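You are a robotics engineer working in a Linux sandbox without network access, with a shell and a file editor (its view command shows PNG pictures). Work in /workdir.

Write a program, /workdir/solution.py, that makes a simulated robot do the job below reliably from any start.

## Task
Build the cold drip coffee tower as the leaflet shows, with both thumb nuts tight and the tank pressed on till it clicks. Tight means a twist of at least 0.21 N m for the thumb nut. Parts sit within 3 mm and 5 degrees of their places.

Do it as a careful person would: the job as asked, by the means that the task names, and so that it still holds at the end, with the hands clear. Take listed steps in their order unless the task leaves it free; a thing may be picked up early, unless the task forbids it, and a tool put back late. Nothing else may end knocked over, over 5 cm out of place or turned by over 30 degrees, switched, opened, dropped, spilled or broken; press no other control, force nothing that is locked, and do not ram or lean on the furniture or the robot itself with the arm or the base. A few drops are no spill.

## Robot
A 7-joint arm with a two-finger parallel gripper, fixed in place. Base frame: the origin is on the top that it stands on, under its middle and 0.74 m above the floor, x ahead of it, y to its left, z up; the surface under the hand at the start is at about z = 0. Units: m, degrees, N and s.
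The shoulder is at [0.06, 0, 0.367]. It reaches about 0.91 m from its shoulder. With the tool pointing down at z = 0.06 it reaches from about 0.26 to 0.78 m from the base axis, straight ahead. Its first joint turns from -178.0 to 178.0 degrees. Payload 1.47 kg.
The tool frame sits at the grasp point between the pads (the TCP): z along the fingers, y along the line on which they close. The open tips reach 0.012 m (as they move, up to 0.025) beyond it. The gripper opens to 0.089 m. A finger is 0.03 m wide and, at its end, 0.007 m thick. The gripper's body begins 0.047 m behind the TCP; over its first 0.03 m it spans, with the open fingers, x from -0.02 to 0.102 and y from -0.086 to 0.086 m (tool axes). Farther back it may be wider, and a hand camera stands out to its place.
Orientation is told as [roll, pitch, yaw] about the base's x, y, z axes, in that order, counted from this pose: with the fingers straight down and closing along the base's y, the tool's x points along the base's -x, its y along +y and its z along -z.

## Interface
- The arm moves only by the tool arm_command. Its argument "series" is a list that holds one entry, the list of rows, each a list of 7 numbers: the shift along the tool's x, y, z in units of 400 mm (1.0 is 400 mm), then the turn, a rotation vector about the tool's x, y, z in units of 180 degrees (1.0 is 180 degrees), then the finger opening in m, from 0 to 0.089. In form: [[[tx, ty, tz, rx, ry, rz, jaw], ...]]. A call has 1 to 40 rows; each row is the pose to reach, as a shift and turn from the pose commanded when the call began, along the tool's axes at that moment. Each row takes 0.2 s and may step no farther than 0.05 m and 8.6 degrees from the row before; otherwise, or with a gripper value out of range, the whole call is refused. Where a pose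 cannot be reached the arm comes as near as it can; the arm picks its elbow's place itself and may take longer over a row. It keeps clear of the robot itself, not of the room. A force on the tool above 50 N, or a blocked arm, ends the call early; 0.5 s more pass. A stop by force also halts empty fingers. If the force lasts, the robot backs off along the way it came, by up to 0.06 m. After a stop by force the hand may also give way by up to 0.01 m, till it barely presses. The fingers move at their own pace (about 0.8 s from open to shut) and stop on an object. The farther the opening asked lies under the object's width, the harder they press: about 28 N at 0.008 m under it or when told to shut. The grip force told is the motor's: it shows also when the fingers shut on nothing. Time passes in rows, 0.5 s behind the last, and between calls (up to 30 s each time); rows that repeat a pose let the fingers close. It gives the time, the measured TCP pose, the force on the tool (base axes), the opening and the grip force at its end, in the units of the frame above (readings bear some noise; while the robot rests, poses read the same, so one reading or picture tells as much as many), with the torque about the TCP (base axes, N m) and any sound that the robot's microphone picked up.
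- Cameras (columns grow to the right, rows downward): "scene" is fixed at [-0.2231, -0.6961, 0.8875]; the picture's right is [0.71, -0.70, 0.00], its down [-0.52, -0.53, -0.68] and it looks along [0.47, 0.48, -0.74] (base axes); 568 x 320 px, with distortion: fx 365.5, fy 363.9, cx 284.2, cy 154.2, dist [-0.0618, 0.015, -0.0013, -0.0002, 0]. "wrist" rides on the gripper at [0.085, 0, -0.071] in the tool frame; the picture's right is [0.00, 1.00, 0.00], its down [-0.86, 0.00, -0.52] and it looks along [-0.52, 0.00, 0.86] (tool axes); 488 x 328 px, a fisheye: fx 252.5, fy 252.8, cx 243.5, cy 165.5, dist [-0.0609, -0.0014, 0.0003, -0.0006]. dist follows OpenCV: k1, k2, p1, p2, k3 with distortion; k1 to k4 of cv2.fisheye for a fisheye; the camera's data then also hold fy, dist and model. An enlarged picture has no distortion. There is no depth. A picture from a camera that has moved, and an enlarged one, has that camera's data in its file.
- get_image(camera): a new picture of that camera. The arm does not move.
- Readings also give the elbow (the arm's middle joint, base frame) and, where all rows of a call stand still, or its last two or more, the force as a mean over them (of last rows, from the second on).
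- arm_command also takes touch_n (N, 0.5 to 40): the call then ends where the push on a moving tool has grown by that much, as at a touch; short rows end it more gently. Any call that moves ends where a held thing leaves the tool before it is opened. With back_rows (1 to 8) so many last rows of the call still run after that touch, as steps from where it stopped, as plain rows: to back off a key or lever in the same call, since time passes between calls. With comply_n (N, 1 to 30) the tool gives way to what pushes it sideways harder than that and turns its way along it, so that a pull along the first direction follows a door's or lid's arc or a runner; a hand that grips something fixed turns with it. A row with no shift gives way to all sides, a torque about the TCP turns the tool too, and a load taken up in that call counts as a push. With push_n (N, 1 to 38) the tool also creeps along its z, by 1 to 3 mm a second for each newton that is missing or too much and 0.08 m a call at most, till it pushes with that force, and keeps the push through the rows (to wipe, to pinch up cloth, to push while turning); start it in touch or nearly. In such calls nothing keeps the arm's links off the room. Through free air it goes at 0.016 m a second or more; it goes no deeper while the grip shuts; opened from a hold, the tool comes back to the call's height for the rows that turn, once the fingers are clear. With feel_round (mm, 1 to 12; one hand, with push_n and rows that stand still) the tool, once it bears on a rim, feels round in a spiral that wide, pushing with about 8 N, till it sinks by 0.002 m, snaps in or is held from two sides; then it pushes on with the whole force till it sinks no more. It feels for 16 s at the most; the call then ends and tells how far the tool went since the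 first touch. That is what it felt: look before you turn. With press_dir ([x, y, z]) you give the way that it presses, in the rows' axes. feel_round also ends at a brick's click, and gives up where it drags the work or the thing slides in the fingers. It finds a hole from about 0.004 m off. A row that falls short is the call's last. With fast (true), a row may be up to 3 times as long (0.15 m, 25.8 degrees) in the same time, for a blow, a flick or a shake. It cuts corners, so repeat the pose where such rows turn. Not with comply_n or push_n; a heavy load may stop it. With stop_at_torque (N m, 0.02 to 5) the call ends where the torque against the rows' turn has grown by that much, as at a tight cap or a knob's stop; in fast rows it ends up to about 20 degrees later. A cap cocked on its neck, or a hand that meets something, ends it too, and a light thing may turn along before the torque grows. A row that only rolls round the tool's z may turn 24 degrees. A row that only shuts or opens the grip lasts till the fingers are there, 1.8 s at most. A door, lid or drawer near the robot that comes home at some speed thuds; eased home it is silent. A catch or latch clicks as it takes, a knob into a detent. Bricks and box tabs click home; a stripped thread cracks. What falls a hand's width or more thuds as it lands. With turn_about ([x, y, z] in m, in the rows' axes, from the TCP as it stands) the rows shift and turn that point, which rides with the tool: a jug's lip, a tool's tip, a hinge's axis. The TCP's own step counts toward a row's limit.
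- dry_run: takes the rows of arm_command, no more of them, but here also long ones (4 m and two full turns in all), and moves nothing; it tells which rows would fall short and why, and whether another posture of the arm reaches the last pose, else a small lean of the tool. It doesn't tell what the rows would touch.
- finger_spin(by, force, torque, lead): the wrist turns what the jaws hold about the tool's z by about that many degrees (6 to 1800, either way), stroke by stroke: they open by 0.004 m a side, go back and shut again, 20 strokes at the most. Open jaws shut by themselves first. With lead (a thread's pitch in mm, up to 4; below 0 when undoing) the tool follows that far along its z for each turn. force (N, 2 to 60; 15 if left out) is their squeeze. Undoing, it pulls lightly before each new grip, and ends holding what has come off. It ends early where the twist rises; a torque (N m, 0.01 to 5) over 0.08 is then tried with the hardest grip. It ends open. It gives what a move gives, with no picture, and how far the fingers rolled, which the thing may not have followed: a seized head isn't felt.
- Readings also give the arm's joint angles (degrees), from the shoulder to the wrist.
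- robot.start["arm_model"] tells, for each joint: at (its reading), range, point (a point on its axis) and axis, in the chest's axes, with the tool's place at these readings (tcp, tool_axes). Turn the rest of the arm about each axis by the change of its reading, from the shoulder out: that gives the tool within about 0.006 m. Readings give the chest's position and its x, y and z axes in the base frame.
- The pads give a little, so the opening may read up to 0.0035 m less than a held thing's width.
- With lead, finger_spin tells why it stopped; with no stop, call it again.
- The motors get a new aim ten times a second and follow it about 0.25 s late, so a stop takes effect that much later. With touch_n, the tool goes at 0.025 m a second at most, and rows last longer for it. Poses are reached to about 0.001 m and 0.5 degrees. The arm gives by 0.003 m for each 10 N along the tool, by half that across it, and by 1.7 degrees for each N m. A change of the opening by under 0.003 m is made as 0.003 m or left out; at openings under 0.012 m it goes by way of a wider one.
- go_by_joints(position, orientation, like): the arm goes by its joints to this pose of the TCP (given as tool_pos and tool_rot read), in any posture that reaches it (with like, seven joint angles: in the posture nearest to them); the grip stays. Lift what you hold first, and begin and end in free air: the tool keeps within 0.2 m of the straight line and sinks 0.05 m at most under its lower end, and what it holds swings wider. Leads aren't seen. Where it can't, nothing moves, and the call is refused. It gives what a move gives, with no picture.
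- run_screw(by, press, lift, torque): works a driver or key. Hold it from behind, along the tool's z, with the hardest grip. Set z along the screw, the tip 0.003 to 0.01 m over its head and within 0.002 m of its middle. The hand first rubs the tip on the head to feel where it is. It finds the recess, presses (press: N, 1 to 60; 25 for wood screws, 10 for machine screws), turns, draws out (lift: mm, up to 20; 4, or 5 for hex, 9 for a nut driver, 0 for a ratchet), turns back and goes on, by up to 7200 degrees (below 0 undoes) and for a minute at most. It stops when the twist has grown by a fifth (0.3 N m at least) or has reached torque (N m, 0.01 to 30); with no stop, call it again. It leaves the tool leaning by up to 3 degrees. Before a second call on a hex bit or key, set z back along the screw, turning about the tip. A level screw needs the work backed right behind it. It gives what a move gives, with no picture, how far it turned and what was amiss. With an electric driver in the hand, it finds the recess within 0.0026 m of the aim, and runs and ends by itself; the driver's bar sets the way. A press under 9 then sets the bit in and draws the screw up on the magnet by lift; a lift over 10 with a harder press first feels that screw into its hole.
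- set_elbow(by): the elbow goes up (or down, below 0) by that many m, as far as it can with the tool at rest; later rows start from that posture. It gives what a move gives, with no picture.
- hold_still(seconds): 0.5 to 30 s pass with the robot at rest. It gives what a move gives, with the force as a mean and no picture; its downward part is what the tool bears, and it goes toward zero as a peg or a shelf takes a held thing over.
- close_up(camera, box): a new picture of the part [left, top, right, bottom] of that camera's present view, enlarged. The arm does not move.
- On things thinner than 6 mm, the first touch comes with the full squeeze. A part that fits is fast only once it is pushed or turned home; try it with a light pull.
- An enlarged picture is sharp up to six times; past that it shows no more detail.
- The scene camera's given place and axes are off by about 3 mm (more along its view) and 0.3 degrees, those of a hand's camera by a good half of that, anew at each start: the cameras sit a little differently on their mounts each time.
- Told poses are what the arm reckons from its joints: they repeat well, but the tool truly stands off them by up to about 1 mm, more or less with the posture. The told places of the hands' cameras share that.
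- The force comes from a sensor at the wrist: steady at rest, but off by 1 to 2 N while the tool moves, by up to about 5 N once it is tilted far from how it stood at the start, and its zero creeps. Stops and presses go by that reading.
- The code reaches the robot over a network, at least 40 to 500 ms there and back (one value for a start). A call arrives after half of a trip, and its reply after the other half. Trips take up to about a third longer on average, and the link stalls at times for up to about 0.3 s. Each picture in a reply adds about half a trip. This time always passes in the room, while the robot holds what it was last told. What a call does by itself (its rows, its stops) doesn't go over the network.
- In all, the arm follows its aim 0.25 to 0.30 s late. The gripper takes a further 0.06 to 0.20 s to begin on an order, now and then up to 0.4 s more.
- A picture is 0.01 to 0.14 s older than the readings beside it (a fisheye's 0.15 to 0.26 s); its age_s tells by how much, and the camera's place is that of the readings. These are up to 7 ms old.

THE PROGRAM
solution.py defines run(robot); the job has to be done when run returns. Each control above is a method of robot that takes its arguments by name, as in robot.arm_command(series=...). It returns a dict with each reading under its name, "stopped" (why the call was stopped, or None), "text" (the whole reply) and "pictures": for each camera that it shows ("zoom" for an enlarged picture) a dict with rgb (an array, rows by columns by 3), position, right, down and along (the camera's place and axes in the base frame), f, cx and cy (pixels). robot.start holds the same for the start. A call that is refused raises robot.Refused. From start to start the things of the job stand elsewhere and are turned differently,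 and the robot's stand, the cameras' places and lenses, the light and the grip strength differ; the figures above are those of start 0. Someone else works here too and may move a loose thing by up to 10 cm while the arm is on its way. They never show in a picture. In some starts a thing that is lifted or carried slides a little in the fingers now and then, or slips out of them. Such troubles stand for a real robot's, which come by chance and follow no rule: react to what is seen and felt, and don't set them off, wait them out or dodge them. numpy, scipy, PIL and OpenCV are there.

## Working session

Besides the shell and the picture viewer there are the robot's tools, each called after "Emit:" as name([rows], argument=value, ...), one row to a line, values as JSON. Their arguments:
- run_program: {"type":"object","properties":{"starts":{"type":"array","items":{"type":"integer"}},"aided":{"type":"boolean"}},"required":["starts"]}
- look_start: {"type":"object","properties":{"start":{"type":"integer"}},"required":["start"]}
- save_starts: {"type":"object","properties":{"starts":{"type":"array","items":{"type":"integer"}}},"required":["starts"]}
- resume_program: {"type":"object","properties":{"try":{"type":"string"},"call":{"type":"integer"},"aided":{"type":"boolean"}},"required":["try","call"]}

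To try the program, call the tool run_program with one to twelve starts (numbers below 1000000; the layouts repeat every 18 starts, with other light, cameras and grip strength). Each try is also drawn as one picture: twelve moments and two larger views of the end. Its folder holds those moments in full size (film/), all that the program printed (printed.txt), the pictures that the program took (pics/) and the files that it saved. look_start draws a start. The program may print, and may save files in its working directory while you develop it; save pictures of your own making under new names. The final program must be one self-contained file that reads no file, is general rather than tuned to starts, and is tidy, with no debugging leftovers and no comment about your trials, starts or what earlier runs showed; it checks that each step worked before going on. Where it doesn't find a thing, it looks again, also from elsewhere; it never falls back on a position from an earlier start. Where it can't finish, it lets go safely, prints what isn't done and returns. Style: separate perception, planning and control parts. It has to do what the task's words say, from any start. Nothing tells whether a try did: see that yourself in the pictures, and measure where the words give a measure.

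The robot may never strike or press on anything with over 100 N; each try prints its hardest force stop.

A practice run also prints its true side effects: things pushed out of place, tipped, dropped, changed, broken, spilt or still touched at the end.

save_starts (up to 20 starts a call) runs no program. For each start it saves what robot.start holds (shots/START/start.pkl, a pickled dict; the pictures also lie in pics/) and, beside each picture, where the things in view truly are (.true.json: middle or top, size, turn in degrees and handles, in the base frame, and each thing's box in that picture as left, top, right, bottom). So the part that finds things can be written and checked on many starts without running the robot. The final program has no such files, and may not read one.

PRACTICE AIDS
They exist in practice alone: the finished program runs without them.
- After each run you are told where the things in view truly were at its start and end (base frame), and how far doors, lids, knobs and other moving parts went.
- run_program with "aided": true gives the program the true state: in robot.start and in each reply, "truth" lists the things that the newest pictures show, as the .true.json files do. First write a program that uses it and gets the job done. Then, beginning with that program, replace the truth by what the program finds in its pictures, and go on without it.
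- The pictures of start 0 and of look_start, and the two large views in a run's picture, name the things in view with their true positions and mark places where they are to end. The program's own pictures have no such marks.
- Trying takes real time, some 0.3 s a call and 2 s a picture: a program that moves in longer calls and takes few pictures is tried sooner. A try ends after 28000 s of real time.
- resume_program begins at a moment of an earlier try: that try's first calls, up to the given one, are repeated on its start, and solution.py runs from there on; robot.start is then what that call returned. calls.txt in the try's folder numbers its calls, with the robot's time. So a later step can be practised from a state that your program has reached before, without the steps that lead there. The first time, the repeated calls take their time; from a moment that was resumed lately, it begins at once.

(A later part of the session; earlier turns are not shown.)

```bash
cd /workdir && cat src/50_plan.py
```

```text
# ======================================================================================
# Planning: postures, ways and grasps
# ======================================================================================

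TOWER_TOP, SPOT_TOP = ROD_TOP + 0.03, 0.12


def clearance(points, solids, radii=0.0, enough=0.06):
    """The least distance from the points (or balls) to the solids, counted up to enough."""
    middle = (points.min(0) + points.max(0)) / 2
    spread = np.linalg.norm(points - middle, axis=1).max() + np.max(radii)
    near = [s for s in solids if s.distance(middle) < spread + enough]
    return min([enough] + [(s.distance(points) - radii).min() for s in near])


def along(poses, step):
    """Poses at most step apart on the straight legs between the given ones."""
    yield poses[0]
    for A, B in zip(poses, poses[1:]):
        count = max(1, int(np.ceil(gap(A, B)[0] / step)))
        for k in range(count):
            yield between(A, B, (k + 1) / count)


def load_points(kind, hold):
    """Points on the hand and on the part that it holds, in the tool's frame."""
    return np.vstack([hand_points(hold.width)[::3], Thing(kind, inverse(hold.tool)).skin(0.008)])


@dataclass
class Way:
    """Straight legs from a pose in free air, reached with joints, down to where the hand has a part at pose at."""
    joints: np.ndarray
    poses: list
    at: np.ndarray
    jaw: float
    room: float


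@dataclass
class Move:
    """How thing is taken. If it cannot go straight to its seat, it is set down on a spot, or only drawn along by drag."""
    thing: Thing
    hold: Hold
    pick: Way
    spot: np.ndarray = None
    drag: np.ndarray = None


class Planner:
    ARM_ROOM, TRAVEL_ROOM, HAND_ROOM, AMPLE_ROOM, OWN_ROOM = 0.022, 0.028, 0.0025, 0.008, 0.009

    def __init__(self, kinematics, world):
        self.kinematics, self.world, self.chance = kinematics, world, np.random.default_rng(0)

    def arm_margin(self, joints, solids, own_room=ARM_ROOM):
        """How much more room the arm's links have than they need."""
        if not self.kinematics.allows(joints):
            return -1.0
        centres, radii = self.kinematics.balls(joints)
        folded = np.linalg.norm(centres[:2, None] - centres[10:], axis=2) - radii[:2, None] - radii[10:] + 0.018
        own = min(clearance(centres, POLE, radii), clearance(centres[10:], STAND, radii[10:]), folded.min())
        return min(clearance(centres, solids + [self.world.table], radii) - self.ARM_ROOM, own - own_room)

    def hand_margin(self, tool, points, solids):
        return clearance(apply(tool, points), solids + STAND + POLE + [self.world.table]) - self.TRAVEL_ROOM

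    def posture(self, target, points):
        """Joint angles that put the tool at target in free air, or None."""
        solids = self.world.shunned()
        if self.hand_margin(target, points, solids) < 0:
            return None
        return next((q for q in self.kinematics.postures(target) if self.arm_margin(q, solids) > 0.003), None)

    def vantage(self, point, level, spin=0, screens=()):
        """Joint angles at which the camera, level high, looks at point past the screens; None if there are none.

        The hand's turn is near spin, counted from the camera standing outward."""
        pitches = (15, 0, 30, -12, 42)
        turns = sorted(range(-135, 136, 45), key=lambda other: abs(other - spin))
        for spin, pitch in sorted(itertools.product(turns, pitches),
                                  key=lambda pair: turns.index(pair[0]) + 1.5 * pitches.index(pair[1])):
            axes = tool_axes(bearing(point - SHOULDER) + 180 + spin, pitch)
            sight = axes @ CAMERA[:3, 2]
            eye = point + sight * (level - point[2]) / sight[2]
            if not hidden(point, eye, screens):
                joints = self.posture(pose(eye - axes @ CAMERA[:3, 3], axes), hand_points(OPEN)[::3])
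                if joints is not None and -42 < joints[1] and abs(joints[2]) < 50:
                    return joints
        return None

    def can_shift(self, joints, target, points):
        """Whether the tool can go a short way straight to target."""
        joints, solids = self.kinematics.solve(target, joints), self.world.solids()
        return self.arm_margin(joints, solids, 0.012) > 0 and self.hand_margin(target, points, solids) > -0.018

    def follow(self, poses, solids):
        """Joint angles at the first pose from which the arm can follow the straight legs, or None."""
        for start in self.kinematics.postures(poses[0]):
            joints = start
            for k, stop in enumerate(along(poses, 0.05)):
                before, joints = joints, self.kinematics.solve(stop, joints)
                if self.arm_margin(joints, solids, 0.012 if k else 0.025) < 0 or np.abs(joints - before).max() > 90:
                    break
            else:
                return start
        return None

    def _rises(self, joints):
        """The same posture, and postures higher up and nearer to the middle of the reach."""
        yield joints
        tool = self.kinematics.forward(joints)
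        outward = (tool[:3, 3] - SHOULDER) * (1, 1, 0)
        inward = unit(outward) * np.clip(np.linalg.norm(outward), 0.33, 0.55) - outward
        for level, share in ((0.22, 0), (0.32, 0), (0.42, 0), (0.42, 1), (0.52, 1)):
            if level > tool[2, 3] + 0.03:
                raised = self.kinematics.solve(shifted(tool, Z * (level - tool[2, 3]) + share * inward), joints)
                if raised is not None:
                    yield raised
        if abs(joints[2]) > 20:
            yield np.array([joints[0], 0, joints[2], 102, 0, 78, joints[6]])
        for spread in (0, -25, 25):
            yield np.array([joints[0] + joints[2] + spread, 0, 0, 102, 0, 78, joints[6]])

    def _chain(self, stops, points, leeway):
        """The shortest chain of stops from the first to the last that leaves enough room; None if there is none."""
        solids, last = self.world.shunned(), len(stops) - 1

        def margins(joints):
            return leeway + np.array([self.arm_margin(joints, solids),
                                      self.hand_margin(self.kinematics.forward(joints), points, solids)])

        first_lack, last_lack = (np.maximum(0.002 - margins(end), 0) for end in (stops[0], stops[last]))
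        free = {k for k in range(1, last) if margins(stops[k]).min() > 0} | {last}

        def passable(a, b):
            count = int(np.ceil(np.abs((stops[b] - stops[a]) * (1, 1, 1, 1, 0.5, 0.5, 0.3)).max() / 2.5)) + 1
            for share in sorted(np.linspace(0, 1, count + 1)[1:], key=lambda s: abs(s - 0.5)):
                excused = np.maximum(first_lack * (a == 0) * (1 - share ** 2),
                                     last_lack * (b == last) * (1 - (1 - share) ** 2))
                if (margins(stops[a] + share * (stops[b] - stops[a])) + excused).min() < 0:
                    return False
            return True

        queue, reached = [(0.0, [0])], set()
        while queue:
            cost, path = heapq.heappop(queue)
            if path[-1] in reached or len(path) > 1 and not passable(*path[-2:]):
                continue
            if path[-1] == last:
                return [stops[k] for k in path[1:]]
            reached.add(path[-1])
            for k in free - reached:
                heapq.heappush(queue, (cost + 40 + np.abs(stops[k] - stops[path[-1]])[:6].max(), path + [k]))
        return None

    def route(self, start, goal, points, trail=()):
        """Postures to pass on the way from start to goal; the joints move evenly from each to the next.

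        The trail holds postures that the arm has come through."""
        stops = [*self._rises(start), *trail, *list(self._rises(goal))[::-1]]
        for leeway, count in (((0, 0), 0), ((0.005, 0.012), 0), ((0.005, 0.012), 100), ((0.008, 0.012), 250)):
            detours = [stops[k] + self.chance.normal(size=7) * self.chance.uniform(4, 20)
                       for k in self.chance.integers(len(stops), size=count)]
            chain = self._chain(stops[:1] + detours + stops[1:], points, np.array(leeway))
            if chain:
                return chain
        raise Trouble("there is no free way for the arm")

    def way(self, thing, at, hold, rises):
        """The way down to a hand that takes or leaves thing at the pose at; None if it is barred.

        Rises are the way's corners as seen from its end."""
        tool, part = at @ hold.tool, Thing(thing.kind, at)
        poses = [shifted(tool, rise) for rise in rises[::-1]] + [tool]
        lowest = apply(tool, hand_points(hold.width))[:, 2].min()
        others = [s for s in self.world.solids(without=thing) + self.world.board_solids() if s.top > lowest - 0.0003]
        if lowest < 0.0005:
            return None
        for spare in (0.018, 0.012, 0.007):
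            jaw = round(min(OPEN, hold.width + spare), 3)
            points = np.vstack([hand_points(jaw), finger_points(hold.width)])
            if clearance(apply(tool, points), STAND + POLE) < self.OWN_ROOM:
                continue
            room = min(clearance(apply(T, points), others) for T in along([shifted(tool, rises[0]), tool], 0.03))
            if room > self.AMPLE_ROOM or room > self.HAND_ROOM and spare < 0.01:
                break
        else:
            return None
        if clearance(apply(tool, palm_points()), part.solids) < 0.004:
            return None
        load = part.skin(0.006)
        for T in along(poses, 0.03):
            hand = apply(T, hand_points(jaw))
            if (clearance(hand, others) < self.HAND_ROOM or clearance(hand, STAND + POLE) < self.OWN_ROOM
                    or clearance(load + T[:3, 3] - tool[:3, 3], STAND) < 0.003):
                return None
        joints = self.follow(poses, others)
        return None if joints is None else Way(joints, poses, at, jaw, room)

    def _best(self, ways, enough=4):
        """The roomiest of the first few ways that are not barred."""
        found = []
        for way in ways:
            if way is not None:
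                found.append(way)
                if way.room > 2 * self.AMPLE_ROOM or len(found) == enough:
                    break
        return max(found, key=lambda way: way.room, default=None)

    def _turns(self, thing, hold):
        """The poses of the part that look alike; those come first that put the hand's camera outward."""
        step = 15 if thing.kind.round else 180
        alike = [thing.at]
        if thing.kind.reversible:
            alike.append(thing.at @ pose(Z * thing.kind.height, turn(X, 180)))
        options = []
        for at in alike:
            at = Thing(thing.kind, at).levelled().at
            options += [at @ pose(axes=turn(Z, spin)) for spin in range(0, 360, step)]
        outward = unit((thing.middle - SHOULDER) * (1, 1, 0))
        tools = [(at, at @ hold.tool) for at in options]
        tools = [(at, tool) for at, tool in tools if tool[2, 2] < -0.15 and abs(tool[2, 1]) < 0.55]
        return [at for at, tool in sorted(tools, key=lambda pair: -pair[1][:3, 0] @ outward)]

    def pick(self, thing, hold):
        outward = unit((thing.middle - SHOULDER) * (1, 1, 0))
        rolled = 0.05 < abs(hold.tool[2, 1]) < 0.9
        outs = (0.03, 0.08) if rolled or STAND[0].distance(thing.middle) < 0.16 else (0,)
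        ends = [[Z * 0.04 + 0.03 * outward * rolled, Z * 0.12 + out * outward] for out in outs]
        if self.world.in_tower(thing):
            ends = [[Z * 0.04, Z * max(0.07, TOWER_TOP - thing.skin(0.02)[:, 2].min())]]
        return self._best(self.way(thing, at, hold, [Z * 0.018, *end]) for at in self._turns(thing, hold) for end in ends)

    def place(self, thing, goal, hold, top):
        """The way down to goal; at its start the part's foot hangs at the level top at least."""
        rise = max(0.05, top - goal[2, 3])
        return self._best(self.way(thing, at, hold, [Z * rise]) for at in self._turns(Thing(thing.kind, goal), hold))

    def free_spots(self, thing, tilt):
        """Poses at that tilt on the table, with room round them and in easy reach; roomy ones near thing come first."""
        world = self.world
        spots = ground_grid((-0.6, -0.7), (0.7, 0.7), 0.04).reshape(-1, 3).astype(float)
        others = world.solids(without=thing) + world.board_solids() + STAND
        room = np.min([s.distance(spots + Z * s.at[2, 3].clip(0, 0.08)) - 0.03 * (s.top > 0.15) for s in others], axis=0)
        room -= max(thing.kind.radius, thing.kind.height / 2 * bool(tilt))
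        inside = (np.abs(apply(inverse(world.table.at), spots)[:, :2]) < np.array(world.table.half[:2]) - 0.08).all(1)
        reach = np.linalg.norm((spots - SHOULDER)[:, :2], axis=1)
        cost = np.linalg.norm(spots - thing.middle, axis=1) * 0.05 - np.minimum(room, 0.09)
        good = inside & (reach > 0.3) & (reach < 0.6) & (room > 0.025)
        return [pose(spot, turn(Z, bearing(spot - SHOULDER) + spin)) @ thing.kind.resting(tilt)
                for spot in spots[good][np.argsort(cost[good])][:10] for spin in ((0, 180, 90, -90) if tilt else (90,))]

    def _drop(self, kind, hold, tilt):
        """How far over the table a part has to be let go at that tilt, for the hand to stay clear of the table."""
        poses = self._turns(Thing(kind, kind.resting(tilt)), hold)[:None if tilt else 1]
        return max(0.0, 0.001 - max((apply(at @ hold.tool, hand_points(hold.width))[:, 2].min() for at in poses), default=-1))

    def spot_for(self, thing, hold, later=(), tilt=0):
        """A free spot where thing can be let go with hold, and be taken again with one of the later holds."""
        drop = self._drop(thing.kind, hold, tilt)
        for spot in self.free_spots(thing, tilt):
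            if self.place(thing, shifted(spot, Z * drop), hold, SPOT_TOP):
                at, thing.at = thing.at, spot
                good = not later or any(self.pick(thing, other) for other in later)
                thing.at = at
                if good:
                    return shifted(spot, Z * drop)
        return None

    def _turning_holds(self, thing, tilt):
        """The holds with which thing could be let go at that tilt without falling far, the best first."""
        kind, half_turn = thing.kind, min(45, abs(min(thing.tilt, 110) - tilt) / 2)
        leans = sorted((0, 15, -15, 30, -30, 45, -45, 58, -58), key=lambda lean: abs(abs(lean) - half_turn))
        drops = {hold: self._drop(kind, hold.shut, tilt) for hold in (*kind.fitting, *thing.fetching_holds(leans))}
        most = 0.025 if tilt or kind.height < 2.3 * kind.radius else 0.004
        return sorted((hold for hold in drops if drops[hold] < most), key=lambda hold: drops[hold] // 0.004)

    def _aside(self, thing, later=()):
        """A move that stands thing up on a free spot, or failing that, leaves it where that is easier."""
        kind, stages = thing.kind, thing.kind.stages(thing.tilt)
        for count, tilt in enumerate(stages):
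            if tilt:
                lying = Thing(kind, kind.resting(tilt))
                later = [hold for better in stages[:count] if tilt in kind.stances for hold in self._turning_holds(lying, better)]
            for hold in self._turning_holds(thing, tilt):
                pick = self.pick(thing, hold)
                spot = pick and self.spot_for(thing, hold.shut, later, tilt)
                if spot is not None:
                    return Move(thing, hold, pick, spot)
        return None

    def _drag(self, thing):
        """A move in which the shut fingers are set on thing, and draw it out of a tight place."""
        points = thing.skin(0.004)
        peak = points[points[:, 2] > points[:, 2].max() - 0.001].mean(0)
        others = [s for s in self.world.solids(without=thing) + self.world.board_solids() + STAND
                  if s.top > points[:, 2].min() + 0.003]
        drags = sorted((heading(yaw) * 0.045 for yaw in range(0, 360, 30)),
                       key=lambda drag: -sum(clearance(points + drag * share, others) for share in (0.3, 1)))
        for lean, drag, spin in itertools.product((0, -25, 25, -45, 45), drags[:2], (0, 180, 90, -90)):
            tool = pose(peak, turn(Z, bearing(drag) + spin)) @ tip_hold(0.0, 0.003, lean).tool
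            hold = Hold(0.0, inverse(thing.at) @ tool)
            away = unit(-tool[:3, 2])
            pick = self.way(thing, thing.at, hold, [away * 0.018, away * 0.04, away * 0.04 + Z * 0.08])
            if pick and self.way(thing, shifted(thing.at, drag), hold, [Z * 0.12]):
                return Move(thing, hold, pick, drag=drag)
        return None

    def move(self, things, seat):
        """The next move that brings one of the things to seat: straight, by way of a free spot, or by clearing the way."""
        kind = things[0].kind
        holds = []
        for hold in kind.fitting:
            if self.place(things[0], seat, hold.shut, TOWER_TOP):
                holds.append(hold)
                for thing in things:
                    pick = self.pick(thing, hold)
                    if pick:
                        return Move(thing, hold, pick)
        if not holds:
            raise Trouble(f"the hand cannot bring the {kind.name} to its place")
        neighbours = sorted(set(self.world.loose) - set(things), key=lambda t: np.linalg.norm(t.middle - things[0].middle))
        moves = itertools.chain((self._aside(thing, holds) for thing in things),
                                (self._aside(t) for t in neighbours if np.linalg.norm(t.middle - things[0].middle) < 0.13),
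                                map(self._drag, things))
        move = next(filter(None, moves), None)
        if move is None:
            raise Trouble(f"the hand cannot get at the {kind.name}")
        return move
```

```bash
cd /workdir && cat src/20_parts.py
```

```text
# ======================================================================================
# Models: the parts. Each part's frame sits in the middle of its foot, with z up as built in.
# ======================================================================================

PLATE_TOP, ROD_X, ROD_TOP = 0.022, 0.07, 0.243


@dataclass(frozen=True, eq=False)
class Hold:
    """A way to hold a part: the part's width between the pads, and the tool's pose in the part's frame.

    Pads that meet the part askew turn it flat against them as they shut; then the tool's pose becomes squared."""
    width: float
    tool: np.ndarray
    squared: np.ndarray = None

    @property
    def shut(self):
        return self if self.squared is None else Hold(self.width, self.squared)


def tip_hold(width, level, pitch=0.0):
    """The pads reach down to level; pitched, they hold near their low corner."""
    aside = 0.007 * np.clip(pitch / 20, -1, 1)
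    rise = (0.0155 - abs(aside)) * abs(np.sin(np.radians(pitch)))
    axes = tool_axes(0, pitch)
    return Hold(width, pose(Z * (level + rise) - axes @ (-aside, 0, finger_reach(width)), axes))


def mid_hold(width, level, pitch):
    """The middle of the pads lies on the part's axis at level."""
    return Hold(width, pose(Z * level, tool_axes(0, pitch)))


def rim_hold(width, radius, yaw=0.0, roll=0.0):
    """The pads hold a shelf's ring down to its underside, radius away from its middle."""
    pinch, reach = heading(yaw + 90) * radius + Z * 0.005, finger_reach(width) - 0.004 - 0.00015 * abs(roll)
    return Hold(width, *(pose(pinch - axes[:, 2] * reach, axes) for axes in (tool_axes(yaw, 0, roll), tool_axes(yaw))))


@dataclass(eq=False)
class Kind:
    """Fitting holds serve to build the part in. At its waists (a width and a level each) it can be taken however it lies.

    Marks are rims that show in pictures but take up no room of their own. Deck is the level at which it carries parts."""
    name: str
    solids: list
    marks: list = ()
    fitting: list = ()
    waists: list = ()
    round: bool = True
    reversible: bool = False
    rolls: bool = False
    deck: float = 0.0

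    @cached_property
    def height(self):
        return max(s.top for s in (*self.solids, *self.marks))

    @cached_property
    def radius(self):
        return max(np.hypot(*s.skin(0.05)[:, :2].T).max() for s in self.solids)

    @property
    def edge_step(self):
        return np.clip(max(max(s.half[:-1]) for s in self.solids) / 12, 0.0012, 0.008)

    @property
    def clear(self):
        return any(s.material == "glass" for s in self.solids)

    @cached_property
    def profile(self):
        """The corners of a round part's section, about its middle."""
        return np.array([(side * s.half[0], s.at[2, 3] + end * s.half[1] - self.height / 2)
                         for s in self.solids for side in (-1, 1) for end in (-1, 1)])

    @cached_property
    def stances(self):
        """The tilts at which it can rest on a level top; upright first."""
        tilts = [0]
        if self.round:
            hull = ConvexHull(self.profile)
            for (a, b), (out, up, offset) in zip(self.profile[hull.simplices], hull.equations):
                steady = a @ (b - a) < 0 < b @ (b - a) and np.linalg.norm(b - a) > 0.6 * -offset
                if steady and out > -0.01 and up > -0.99 and not (self.reversible and up > 0.99):
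                    tilts.append(round(np.degrees(np.arctan2(abs(out), -up))))
        return tilts

    def stages(self, tilt):
        """The tilts at which it may be let go on its way from that tilt to standing upright, the best first."""
        tilt = min(tilt, 180 - tilt) if self.reversible else tilt
        falls_upright = self.height < 1.1 * self.radius and tilt > 60
        return [0] + [35] * int(falls_upright) + sorted(stance for stance in self.stances[1:] if stance < tilt + 10)

    def resting(self, tilt):
        """Its pose at that tilt on a level top, with its middle over the origin."""
        if not tilt:
            return np.eye(4)
        axes = turn(Y, tilt)
        return pose(-Z * (self.profile @ axes[2, ::2]).min() - axes[:, 2] * self.height / 2, axes)


def stack(*steps):
    """Cylinders on top of each other, each given by its radius, the level of its top and its material."""
    levels = [0.0] + [step[1] for step in steps]
    return [cylinder(radius, levels[k:k + 2], material=material) for k, (radius, _, material) in enumerate(steps)]


def rims(radius, *levels, x=0.0):
    return [cylinder(radius, (level, level), x, material="rim") for level in levels]


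def upright(width, level):
    return [tip_hold(width, level, pitch) for pitch in (0, -12, 12, -22, 22)]


def shelf(name, bore, fitting):
    thick = (0, 0.01)
    solids = [box((-ROD_X, ROD_X), (-0.014, 0.014), thick, "walnut"), cylinder(0.029, thick, material="walnut")]
    return Kind(name, solids + [cylinder(0.014, thick, x, material="walnut") for x in (-ROD_X, ROD_X)],
                rims(bore, *thick) + rims(0.0046, *thick, x=-ROD_X) + rims(0.0046, *thick, x=ROD_X), fitting,
                round=False, reversible=True)


def sleeve(name, length, fitting):
    return Kind(name, stack((0.0104, length, "walnut")), rims(0.005, 0, length), fitting,
                [(0.021, length - 0.024), (0.021, length - 0.01)], reversible=True, rolls=True)


LEAFLET_FOOT = Kind("leaflet", [box((-0.21, 0.21), (-0.0965, 0.0965), (0, 0.002), "anything")], round=False)
LEAFLET = Kind("leaflet", [Solid(pose((0, -0.0215, 0.133), turn(X, -30)), (0.21, 0.001, 0.15))], round=False)
LEAFLET_PROP = [box((-0.21, 0.21), (-0.0965 + 0.577 * top, 0.097), (0, top)) for top in (0.01, 0.05, 0.11, 0.17)]
PEG_BOARD = Kind("peg board", [box((-0.125, 0.125), (-0.055, 0.055), (0, 0.01), "beech")], round=False, deck=0.01)
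PEGS = [cylinder(0.004, (0.01, 0.026), x, 0.032) for x in (-0.105, -0.035, 0.035, 0.105)]
RACK = Kind("shelf rest", [box((-0.09, 0.09), (-0.07, 0.07), (0, 0.008), "wood")]
            + [box((x - 0.004, x + 0.004), (-0.06, 0.06), (0.008, 0.02)) for x in (-0.056, 0.056)], round=False, deck=0.02)
BASE = Kind("base", [box((-0.1, 0.1), (-0.056, 0.056), (0.002, PLATE_TOP - 0.0015), "walnut")]
            + [cylinder(0.004, (PLATE_TOP, ROD_TOP - 0.0013), x) for x in (-ROD_X, ROD_X)],
            rims(0.0339, 0.0275) + rims(0.03, 0.0275) + rims(0.003, ROD_TOP, x=-ROD_X) + rims(0.003, ROD_TOP, x=ROD_X),
            round=False, deck=PLATE_TOP)
ROD = Kind("rod", [cylinder(0.004, (0.17, 0.2215)), cylinder(0.004, (0.2215, ROD_TOP - 0.0013), material="white")],
           rims(0.003, ROD_TOP))
RODS = Kind("rods", *([s.moved(pose(X * x)) for x in (-ROD_X, ROD_X) for s in group] for group in (ROD.solids, ROD.marks)),
            round=False)
LONG_SLEEVE = sleeve("long sleeve", 0.105, [mid_hold(0.021, 0.085, -45), mid_hold(0.021, 0.085, -55)])
SHORT_SLEEVE = sleeve("short sleeve", 0.075, [tip_hold(0.021, 0.052), mid_hold(0.021, 0.06, -45)])
WIDE_SHELF = shelf("wide-hole shelf", 0.0205, [rim_hold(0.0155, side * 0.0213, roll=roll)
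                                               for roll in (0, 8, -8, 15, -15, 22, -22, 30, -30) for side in (1, -1)])
SMALL_SHELF = shelf("small-hole shelf", 0.0105, [rim_hold(0.058, 0, yaw) for yaw in (0, 15, -15)])
CARAFE = Kind("carafe", [cylinder(0.0262, (0, 0.0026), material="glass", sharp=()),
                         cylinder(0.0279, (0.0026, 0.045), material="glass", sharp=(-1,)),
                         cylinder(0.0232, (0.045, 0.0741), material="glass", sharp=(1,))],
              rims(0.0216, 0.0749) + rims(0.0256, 0.0036),
              upright(0.056, 0.03) + [mid_hold(0.056, 0.042, pitch) for pitch in (45, -45)], [(0.056, 0.04), (0.056, 0.02)])
CUP = Kind("grounds cup", stack((0.0193, 0.028, "amber"), (0.0254, 0.0395, "brass"), (0.0194, 0.066, "amber")),
           rims(0.0166, 0.066), upright(0.039, 0.041), [(0.051, 0.034)])
FILTER = Kind("stem filter", stack((0.0154, 0.003, "white"), (0.0024, 0.065, None), (0.0069, 0.075, "black")),
              rims(0.0057, 0.076), upright(0.014, 0.0645), [(0.014, 0.07)])
COLLAR = Kind("collar", stack((0.012, 0.008, "black")), rims(0.0053, 0, 0.008),
              upright(0.024, 0.0015), [(0.024, 0.004)], reversible=True)
NUT = Kind("thumb nut", stack((0.0088, 0.005, "brass"), (0.0147, 0.015, "brass")), rims(0.005, 0, 0.015),
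           [tip_hold(0.03, 0.004)], [(0.03, 0.01)])
VALVE = Kind("drip valve", stack((0.0096, 0.02, "brass"), (0.0177, 0.031, "brass"), (0.0057, 0.039, "brass")),
             rims(0.0046, 0.04), upright(0.036, 0.0215), [(0.036, 0.0255)])
TANK = Kind("tank", stack((0.0198, 0.0115, "black"), (0.0278, 0.08, "glass")), rims(0.0065, 0, 0.0115) + rims(0.0248, 0.08),
            upright(0.056, 0.04)[:3], [(0.056, 0.05), (0.056, 0.025)], rolls=True)
LID = Kind("lid", stack((0.0247, 0.006, None), (0.029, 0.0107, "walnut"), (0.0089, 0.0275, "walnut")),
           rims(0.028, 0.012) + rims(0.007, 0.03), upright(0.018, 0.014), [(0.058, 0.0085)])
SOMETHING = Kind("something", stack((0.014, 0.01, "anything")))


@dataclass(eq=False)
class Step:
    """A step of the leaflet: a part goes onto its mate, at x along and level over the mate's foot.

    It meets the mate depth above its seat. A part that has to be fastened first comes to rest proud of its seat."""
    kind: Kind
    mate: Kind
    level: float
    depth: float
    x: float = 0.0
    proud: float = 0.0

    def seat(self, mate):
        return pose(apply(mate.at, (self.x, 0, mate.kind.height / 2)) + Z * (self.level - mate.kind.height / 2),
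                    turn(Z, bearing(mate.at[:3, 0])))


def on_rods(kind, level, proud=0.0):
    return [Step(kind, BASE, level, ROD_TOP - level, x, proud) for x in (-ROD_X, ROD_X)]


STEPS = [*on_rods(LONG_SLEEVE, PLATE_TOP),
         Step(CARAFE, BASE, PLATE_TOP, 0.006),
         Step(WIDE_SHELF, BASE, 0.127, ROD_TOP - 0.127),
         Step(CUP, WIDE_SHELF, -0.018, 0.028),
         Step(FILTER, CUP, 0.004, 0.062),
         *on_rods(SHORT_SLEEVE, 0.137),
         Step(SMALL_SHELF, BASE, 0.212, ROD_TOP - 0.212),
         *on_rods(COLLAR, 0.222),
         *on_rods(NUT, 0.230, proud=0.007),
         Step(VALVE, SMALL_SHELF, -0.01, 0.02),
         Step(TANK, VALVE, 0.031, 0.009, proud=0.002),
         Step(LID, TANK, 0.074, 0.006)]
PARTS = [step.kind for step in STEPS]


@dataclass(eq=False)
class Thing:
    kind: Kind
    at: np.ndarray

    @property
    def solids(self):
        return [s.moved(self.at) for s in self.kind.solids]

    @property
    def middle(self):
        return apply(self.at, Z * self.kind.height / 2)

    @property
    def tilt(self):
        return angle_between(self.at[:3, 2], Z)

    @property
    def propped(self):
        return min(abs(self.tilt - tilt) for tilt in (0, 90, 180)) > 2.5

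    def skin(self, step):
        return np.vstack([s.skin(step) for s in self.solids])

    def levelled(self):
        """A round part that lies or leans, turned about its own axis till its y axis is level."""
        axis = self.at[:3, 2]
        if abs(axis[2]) > 0.95 or not self.kind.round:
            return self
        level = unit(np.cross(Z, axis))
        return Thing(self.kind, pose(self.at[:3, 3], np.column_stack([np.cross(level, axis), level, axis])))

    def fetching_holds(self, leans):
        """Holds that keep the pads over the ground that it rests on: across a waist, or end to end."""
        kind, at, floor = self.kind, self.levelled().at, self.skin(0.004)[:, 2].min()
        yaws = (-90, 90) if abs(at[2, 2]) <= 0.95 else (-90,)
        grips = [(*waist, yaw) for waist in kind.waists for yaw in yaws]
        if abs(self.tilt - 90) < 8 and kind.height < OPEN - 0.008:
            grips += [(kind.height, kind.height / 2, yaw) for yaw in (0, 180)]
        holds = []
        for lean, (width, level, yaw) in itertools.product(leans, grips):
            point = apply(at, Z * level)
            over = pose(point * (1, 1, 0), turn(Z, bearing(at[:3, 1]) + yaw))
            holds.append(Hold(width, inverse(at) @ over @ tip_hold(width, max(floor + 0.0015, point[2] - 0.018), lean).tool))
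        return holds


@dataclass
class World:
    """What is known of the room. Boards are low and may carry parts; fixtures are all else that stands there.

    Up to the level unknown, anything may stand anywhere on the table."""
    table: Solid
    unknown: float = 0.27
    fixtures: list = field(default_factory=list)
    boards: list = field(default_factory=list)
    base: Thing = None
    loose: list = field(default_factory=list)
    built: list = field(default_factory=list)

    def standing(self, without=None):
        things = [t for t in [self.base] + self.loose + self.built if t is not None and t is not without]
        return self.fixtures + [s for thing in things for s in thing.solids]

    def solids(self, without=None):
        depth, width, _ = self.table.half
        walls = [box((depth, depth + 1), (-2, 2), (0, 3)), box((-2, 2), (width, width + 1), (0, 3)),
                 box((-2, 2), (-width - 1, -width), (0, 3))]
        return [wall.moved(self.table.at) for wall in walls] + self.standing(without)

    def screens(self):
        """What hides missing parts in pictures. The base's plate does so only for those of its own wood."""
        if self.base is None or any(s.material == "walnut" for kind in self.missing() for s in kind.solids):
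            return STAND + self.standing()
        return STAND + self.standing(without=self.base) + self.base.solids[1:]

    def shunned(self):
        """What the arm keeps away from on its longer ways."""
        return self.solids() + [self.table.grown(0, self.unknown)]

    def board_solids(self):
        solids = [s for board in self.boards for s in board.solids]
        return solids + [peg.moved(board.at) for board in self.boards if board.kind is PEG_BOARD for peg in PEGS]

    def ground(self, points):
        """The level at which a part rests over each point."""
        level = np.zeros(points.shape[:-1])
        for board in filter(None, self.boards + [self.base]):
            over = (np.abs(apply(inverse(board.at), points)[..., :2]) < board.kind.solids[0].half[:2]).all(-1)
            level = np.where(over, board.kind.deck, level)
        return level

    def grounded(self, thing):
        """The thing set exactly on the ground, if it is near it."""
        over = thing.skin(0.004)[:, 2].min() - self.ground(thing.middle)
        return Thing(thing.kind, shifted(thing.at, -Z * over * (abs(over) < 0.003)))

    def in_tower(self, thing):
        """Whether thing sits on one of the rods, or in the middle between them."""
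        place = apply(inverse(self.base.at), thing.middle)
        return min(np.hypot(place[0] - x, place[1]) for x in (-ROD_X, 0, ROD_X)) < 0.015

    def loose_of(self, kind):
        return [thing for thing in self.loose if thing.kind is kind]

    def mate(self, step):
        return next(thing for thing in [self.base] + self.built if thing.kind is step.mate)

    def missing(self):
        """The kinds of the parts whose whereabouts are not known."""
        kinds = list(PARTS)
        for thing in self.built + self.loose:
            if thing.kind in kinds:
                kinds.remove(thing.kind)
        return kinds

    def admit(self, things):
        """Enters things as loose, as far as parts of their kinds are missing."""
        for thing in things:
            if thing.kind in self.missing():
                self.loose.append(self.grounded(thing))

    def move_tower(self, at):
        """Slides the base over the table to a new pose, with all that is built on it."""
        change = shifted(at, Z * (self.base.at - at)[2, 3]) @ inverse(self.base.at)
        for thing in [self.base] + self.built:
            thing.at = change @ thing.at
```

```bash
cd /workdir && cat src/70_arm.py src/75_scout.py
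```

```text
# ======================================================================================
# Control: the arm
# ======================================================================================

class Arm:
    """Moves the tool in the base frame and keeps the newest readings."""

    def __init__(self, robot, planner):
        self.robot, self.planner = robot, planner
        self.jaw, self.clicks, self.trail = OPEN, 0, []
        self._read(robot.start)

    def _read(self, reply):
        """Takes in a reply, and tells why its call was stopped, if it was."""
        self.text, self.stopped, self.resting = reply["text"], reply["stopped"], False
        self.at = self.aim = pose(reply["tool_pos"], tool_axes(*reply["tool_rot"][::-1]))
        self.joints, self.opening = np.array(reply["joint angles"]), reply["opening"]
        self.clicks += any(line.startswith("heard") and ("snap" in line or "click" in line)
                           for line in self.text.splitlines())
        return self.stopped

    def _aimed_at(self, aim):
        """Takes aim as the pose last commanded, unless the reply speaks against that."""
        off, askew = gap(aim, self.at)
        if off < 0.0022 and askew < 1.5 and "measured one" not in self.text:
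            self.aim = aim

    def _row(self, target):
        step = inverse(self.aim) @ target
        spin = Rotation.from_matrix(step[:3, :3]).as_rotvec(degrees=True)
        return [float(v) for v in (*step[:3, 3] / 0.4, *spin / 180, self.jaw)]

    def line(self, target, step=0.04, **how):
        """Goes straight to target in rows of that length, and tells why it stopped short, if it did."""
        start, (length, angle) = self.aim, gap(self.aim, target)
        count = int(np.clip(np.ceil(max(length / step, angle / 7)), 1, 40))
        rows = [self._row(between(start, target, (k + 1) / count)) for k in range(count)]
        if self._read(self.robot.arm_command(series=[rows], **how)):
            way = target[:3, 3] - start[:3, 3]
            target = between(start, target, np.clip((self.at - start)[:3, 3] @ way / (way @ way + 1e-9), 0, 1))
        self._aimed_at(target)
        return self.stopped

    def go(self, target, **how):
        """Goes straight to target, where nothing should be in the way."""
        if self.line(target, **how) or self.aim is not target and self.line(target, **how):
            raise Trouble(f"the arm was stopped: {self.stopped}")

    def rise(self, level):
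        """Goes straight up to level, as far as it can."""
        target = shifted(self.aim, Z * (level - self.aim[2, 3]))
        if level > self.aim[2, 3] and not self.line(target) and self.aim is not target:
            self.line(target)

    def _by_joints(self, joints):
        target = self.planner.kinematics.forward(joints)
        angles = Rotation.from_matrix(target[:3, :3] @ TOOL_DOWN).as_euler("xyz", degrees=True)
        try:
            reply = self.robot.go_by_joints(position=target[:3, 3].tolist(), orientation=angles.tolist(), like=joints.tolist())
        except self.robot.Refused:
            if gap(self.aim, target)[0] > 0.3:
                raise Trouble("the arm finds no way") from None
            return self.go(target)
        if self._read(reply):
            raise Trouble(f"the arm was stopped: {self.stopped}")
        self._aimed_at(target)

    def travel(self, goal, points):
        """Goes by joints to the posture goal; points are the hand and its load, in the tool's frame."""
        for stop in self.planner.route(self.joints, goal, points, self.trail):
            start = self.joints
            self.trail = [start] + self.trail[:3]
            count = int(np.ceil(np.abs((stop - start) * (1, 1.2, 1, 1, 0.7, 0.7, 0.3)).max() / 65))
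            for k in range(count):
                self._by_joints(start + (stop - start) * (k + 1) / count)

    def rest(self):
        """Lets the arm come to rest."""
        if not self.resting:
            aim = self.aim
            self._read(self.robot.hold_still(seconds=0.5))
            self.aim, self.resting = aim, True

    def set_jaw(self, opening):
        opening = float(np.clip(opening, 0, OPEN))
        if opening != self.jaw:
            self.jaw = opening
            self.line(self.aim)

    def push_down(self, force):
        """Pushes straight down with that force for a while."""
        down = (self.aim[:3, :3].T @ -Z).tolist()
        self._read(self.robot.arm_command(series=[[self._row(self.aim)] * 10], push_n=force, press_dir=down))

    def spin(self, degrees, torque, lead):
        """Turns what lies between the jaws like a nut, and tells whether the twist rose to the torque."""
        self._read(self.robot.finger_spin(by=degrees, force=15, torque=torque, lead=lead))
        return "rose to the torque" in self.text


# ======================================================================================
# Control: looking about
# ======================================================================================

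class Scout:
    """Takes the camera about with an empty hand, and enters what it finds into the world."""

    def __init__(self, arm, camera, planner):
        self.arm, self.camera, self.planner, self.world = arm, camera, planner, planner.world
        self.sides = itertools.cycle((70, -70, 0, 135, -135))

    def visit(self, joints):
        """Goes to that posture, and tells whether it got there."""
        if joints is None:
            return False
        try:
            self.arm.set_jaw(OPEN)
            self.arm.travel(joints, hand_points(OPEN)[::3])
        except Trouble:
            return False
        return True

    def _pictures(self, postures):
        postures = sorted((joints for joints in postures if joints is not None), key=lambda q: q[0] + q[2])
        return [self.camera.whole() for joints in postures if self.visit(joints)]

    def _survey(self, spin):
        """Pictures of the whole table."""
        depth, width, _ = self.world.table.half
        spots = [apply(self.world.table.at, (u * depth, v * width, 0.02))
                 for u in (-0.45, 0.4) for v in (-0.72, -0.36, 0, 0.36, 0.72)]
        outward = [(spot - SHOULDER) * (1, 1, 0) for spot in spots]
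        spots = [spot - out + unit(out) * np.clip(np.linalg.norm(out), 0.2, 0.72) for spot, out in zip(spots, outward)]
        return self._pictures(self.planner.vantage(spot, 0.45, spin) for spot in spots)

    def _finder(self, views, ruled_out=()):
        return Finder(self.world, views, self.world.table.at[:3, 3], 1.0, ruled_out)

    def _find_leaflet(self, views):
        for foot in self._finder(views).guess([LEAFLET_FOOT]):
            facing = pose(axes=turn(Z, 180 * (foot.at[:3, 1] @ self.world.table.at[:3, 0] < 0)))
            leaflet = fit(Thing(LEAFLET, foot.at @ facing), views, (0.01, 0.01, 0.0005, 0.2, 0.2, 3), (0.025, 0.01, 0.005))[0]
            self.world.fixtures = leaflet.solids + [s.moved(leaflet.at) for s in LEAFLET_PROP]

    def _calibrate(self):
        """Looks at the base from four sides, which shows how the camera sits on the hand."""
        base, looks = self.world.base, []
        yaws = [bearing(base.at[:3, 0]) + 45 + 90 * k for k in range(4)]
        for yaw in sorted(yaws, key=lambda yaw: wrap(180 + bearing(base.middle - SHOULDER) - yaw)):
            if self.visit(self.planner.posture(pose(base.at[:3, 3] + Z * 0.31, tool_axes(yaw)), hand_points(OPEN)[::3])):
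                views = [self.camera.zoom(apply(base.at, (x, 0, ROD_TOP)), 0.02) for x in (-ROD_X, ROD_X)]
                views += [self.camera.zoom(apply(base.at, Z * PLATE_TOP), 0.06), self.camera.whole()]
                looks.append([view for view in views if view is not None])
        if len(looks) < 2:
            raise Trouble("the base cannot be looked at from enough sides")
        self.camera.error, self.world.base = calibrate(base, looks)

    def explore(self):
        """Finds the leaflet, the base, the boards and the parts."""
        self.arm.rise(0.36)
        views = []
        for spin in (0, 90, -90):
            views += self._survey(spin)
            self.camera.learn_tint(views)
            self._find_leaflet(views)
            self.world.base = next(iter(self._finder(views).guess([BASE])), None)
            if self.world.fixtures and self.world.base:
                break
        else:
            raise Trouble("the base or the leaflet is not to be seen")
        self.world.unknown = 0.09
        self._calibrate()
        views = [view.mount(self.camera.error) for view in views]
        self.world.boards = self._finder(views).guess([PEG_BOARD, RACK])
        self._sift(views, self.world.table.at[:3, 3], 1.0)
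        self._search_table(lambda missing: missing)
        self._turn_peg_board()

    def _turn_peg_board(self):
        """The pegs are on the side where the long sleeves stand."""
        for board in self.world.boards:
            sides = [apply(inverse(board.at), thing.middle)[1] for thing in self.world.loose_of(LONG_SLEEVE)]
            if board.kind is PEG_BOARD and sum(sides) < 0:
                board.at = board.at @ pose(axes=turn(Z, 180))

    def _inspect(self, guesses, spin):
        """Looks closely at each guess, and enters the parts that are truly there."""
        def screens(guess):
            return STAND + self.world.standing() + [s for other in guesses if other is not guess for s in other.solids]

        def peak(guess):
            return guess.middle + Z * 0.002

        waiting = sorted(guesses, key=lambda guess: bearing(guess.middle - SHOULDER))
        while waiting:
            first = waiting.pop(0)
            joints = self.planner.vantage(peak(first), 0.36, spin, screens(first))
            if not self.visit(joints if joints is not None else self.planner.vantage(peak(first), 0.42, spin)):
                continue
            others = [guess for guess in waiting if self.camera.shows_well(guess, screens(guess))]
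            for guess in [first] + others:
                view = self.camera.zoom(guess.skin(0.02), 0.03)
                if view is not None:
                    self.world.admit(Finder(self.world, [view], guess.middle, 0.035).identify(list(dict.fromkeys(PARTS)), guess))
            waiting = [guess for guess in waiting if guess not in others]

    def _sift(self, views, around, radius, spin=0):
        """Inspects the spots where the views suggest a missing part, the likeliest first."""
        ruled_out = []
        for toppled, vague in ((False, 0), (False, 0), (True, 0), (False, 3)):
            if not self.world.missing() or not views:
                break
            finder = Finder(self.world, views, around, radius, ruled_out)
            guesses = finder.guess([SOMETHING] * vague or self.world.missing(), toppled)
            self._inspect(guesses, spin)
            ruled_out += [guess.middle for guess in guesses]

    def _search_table(self, wanted):
        """Surveys the table from other sides as long as wanted(missing kinds) holds."""
        for _ in range(2):
            if wanted(self.world.missing()):
                spin = next(self.sides)
                self._sift(self._survey(spin), self.world.table.at[:3, 3], 1.0, spin)

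    def search(self, kind, around):
        """Takes stock again round a point where a part went astray; if it is not there, on the whole table."""
        around = around * (1, 1, 0)
        self.world.loose = [t for t in self.world.loose if np.linalg.norm((t.middle - around)[:2]) > 0.12]
        views = self._pictures(self.planner.vantage(around, 0.42, spin) for spin in (0, 90, -90))
        self._sift(views, around, 0.25)
        self._search_table(lambda missing: kind in missing)

    def views_round(self, thing):
        """Enlarged pictures of a part on the tower, from two sides."""
        top = apply(thing.at, Z * (thing.kind.height + 0.002))
        screens = [s for s in self.world.standing() if s.distance(top) > 0.005]
        return [self.camera.zoom(thing.skin(0.01), 0.02) for spin in (-45, 45)
                if self.visit(self.planner.vantage(top, 0.48, spin, screens))]

    def find_tower(self):
        """Finds the base again after it has been shifted."""
        base, unknown = self.world.base, self.world.unknown
        self.world.unknown = World.unknown
        views = self._pictures(self.planner.vantage(base.at[:3, 3], 0.52, spin) for spin in (0, 90, -90))
        self.world.unknown = unknown
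        for guess in Finder(replace(self.world, base=None, built=[]), views, base.at[:3, 3], 0.2).guess([BASE]):
            guess.at = guess.at @ pose(axes=turn(Z, 180 * (guess.at[:3, 0] @ base.at[:3, 0] < 0)))
            self.world.move_tower(fit(guess, views, SHIFTED, (0.008, 0.003))[0].at)
```

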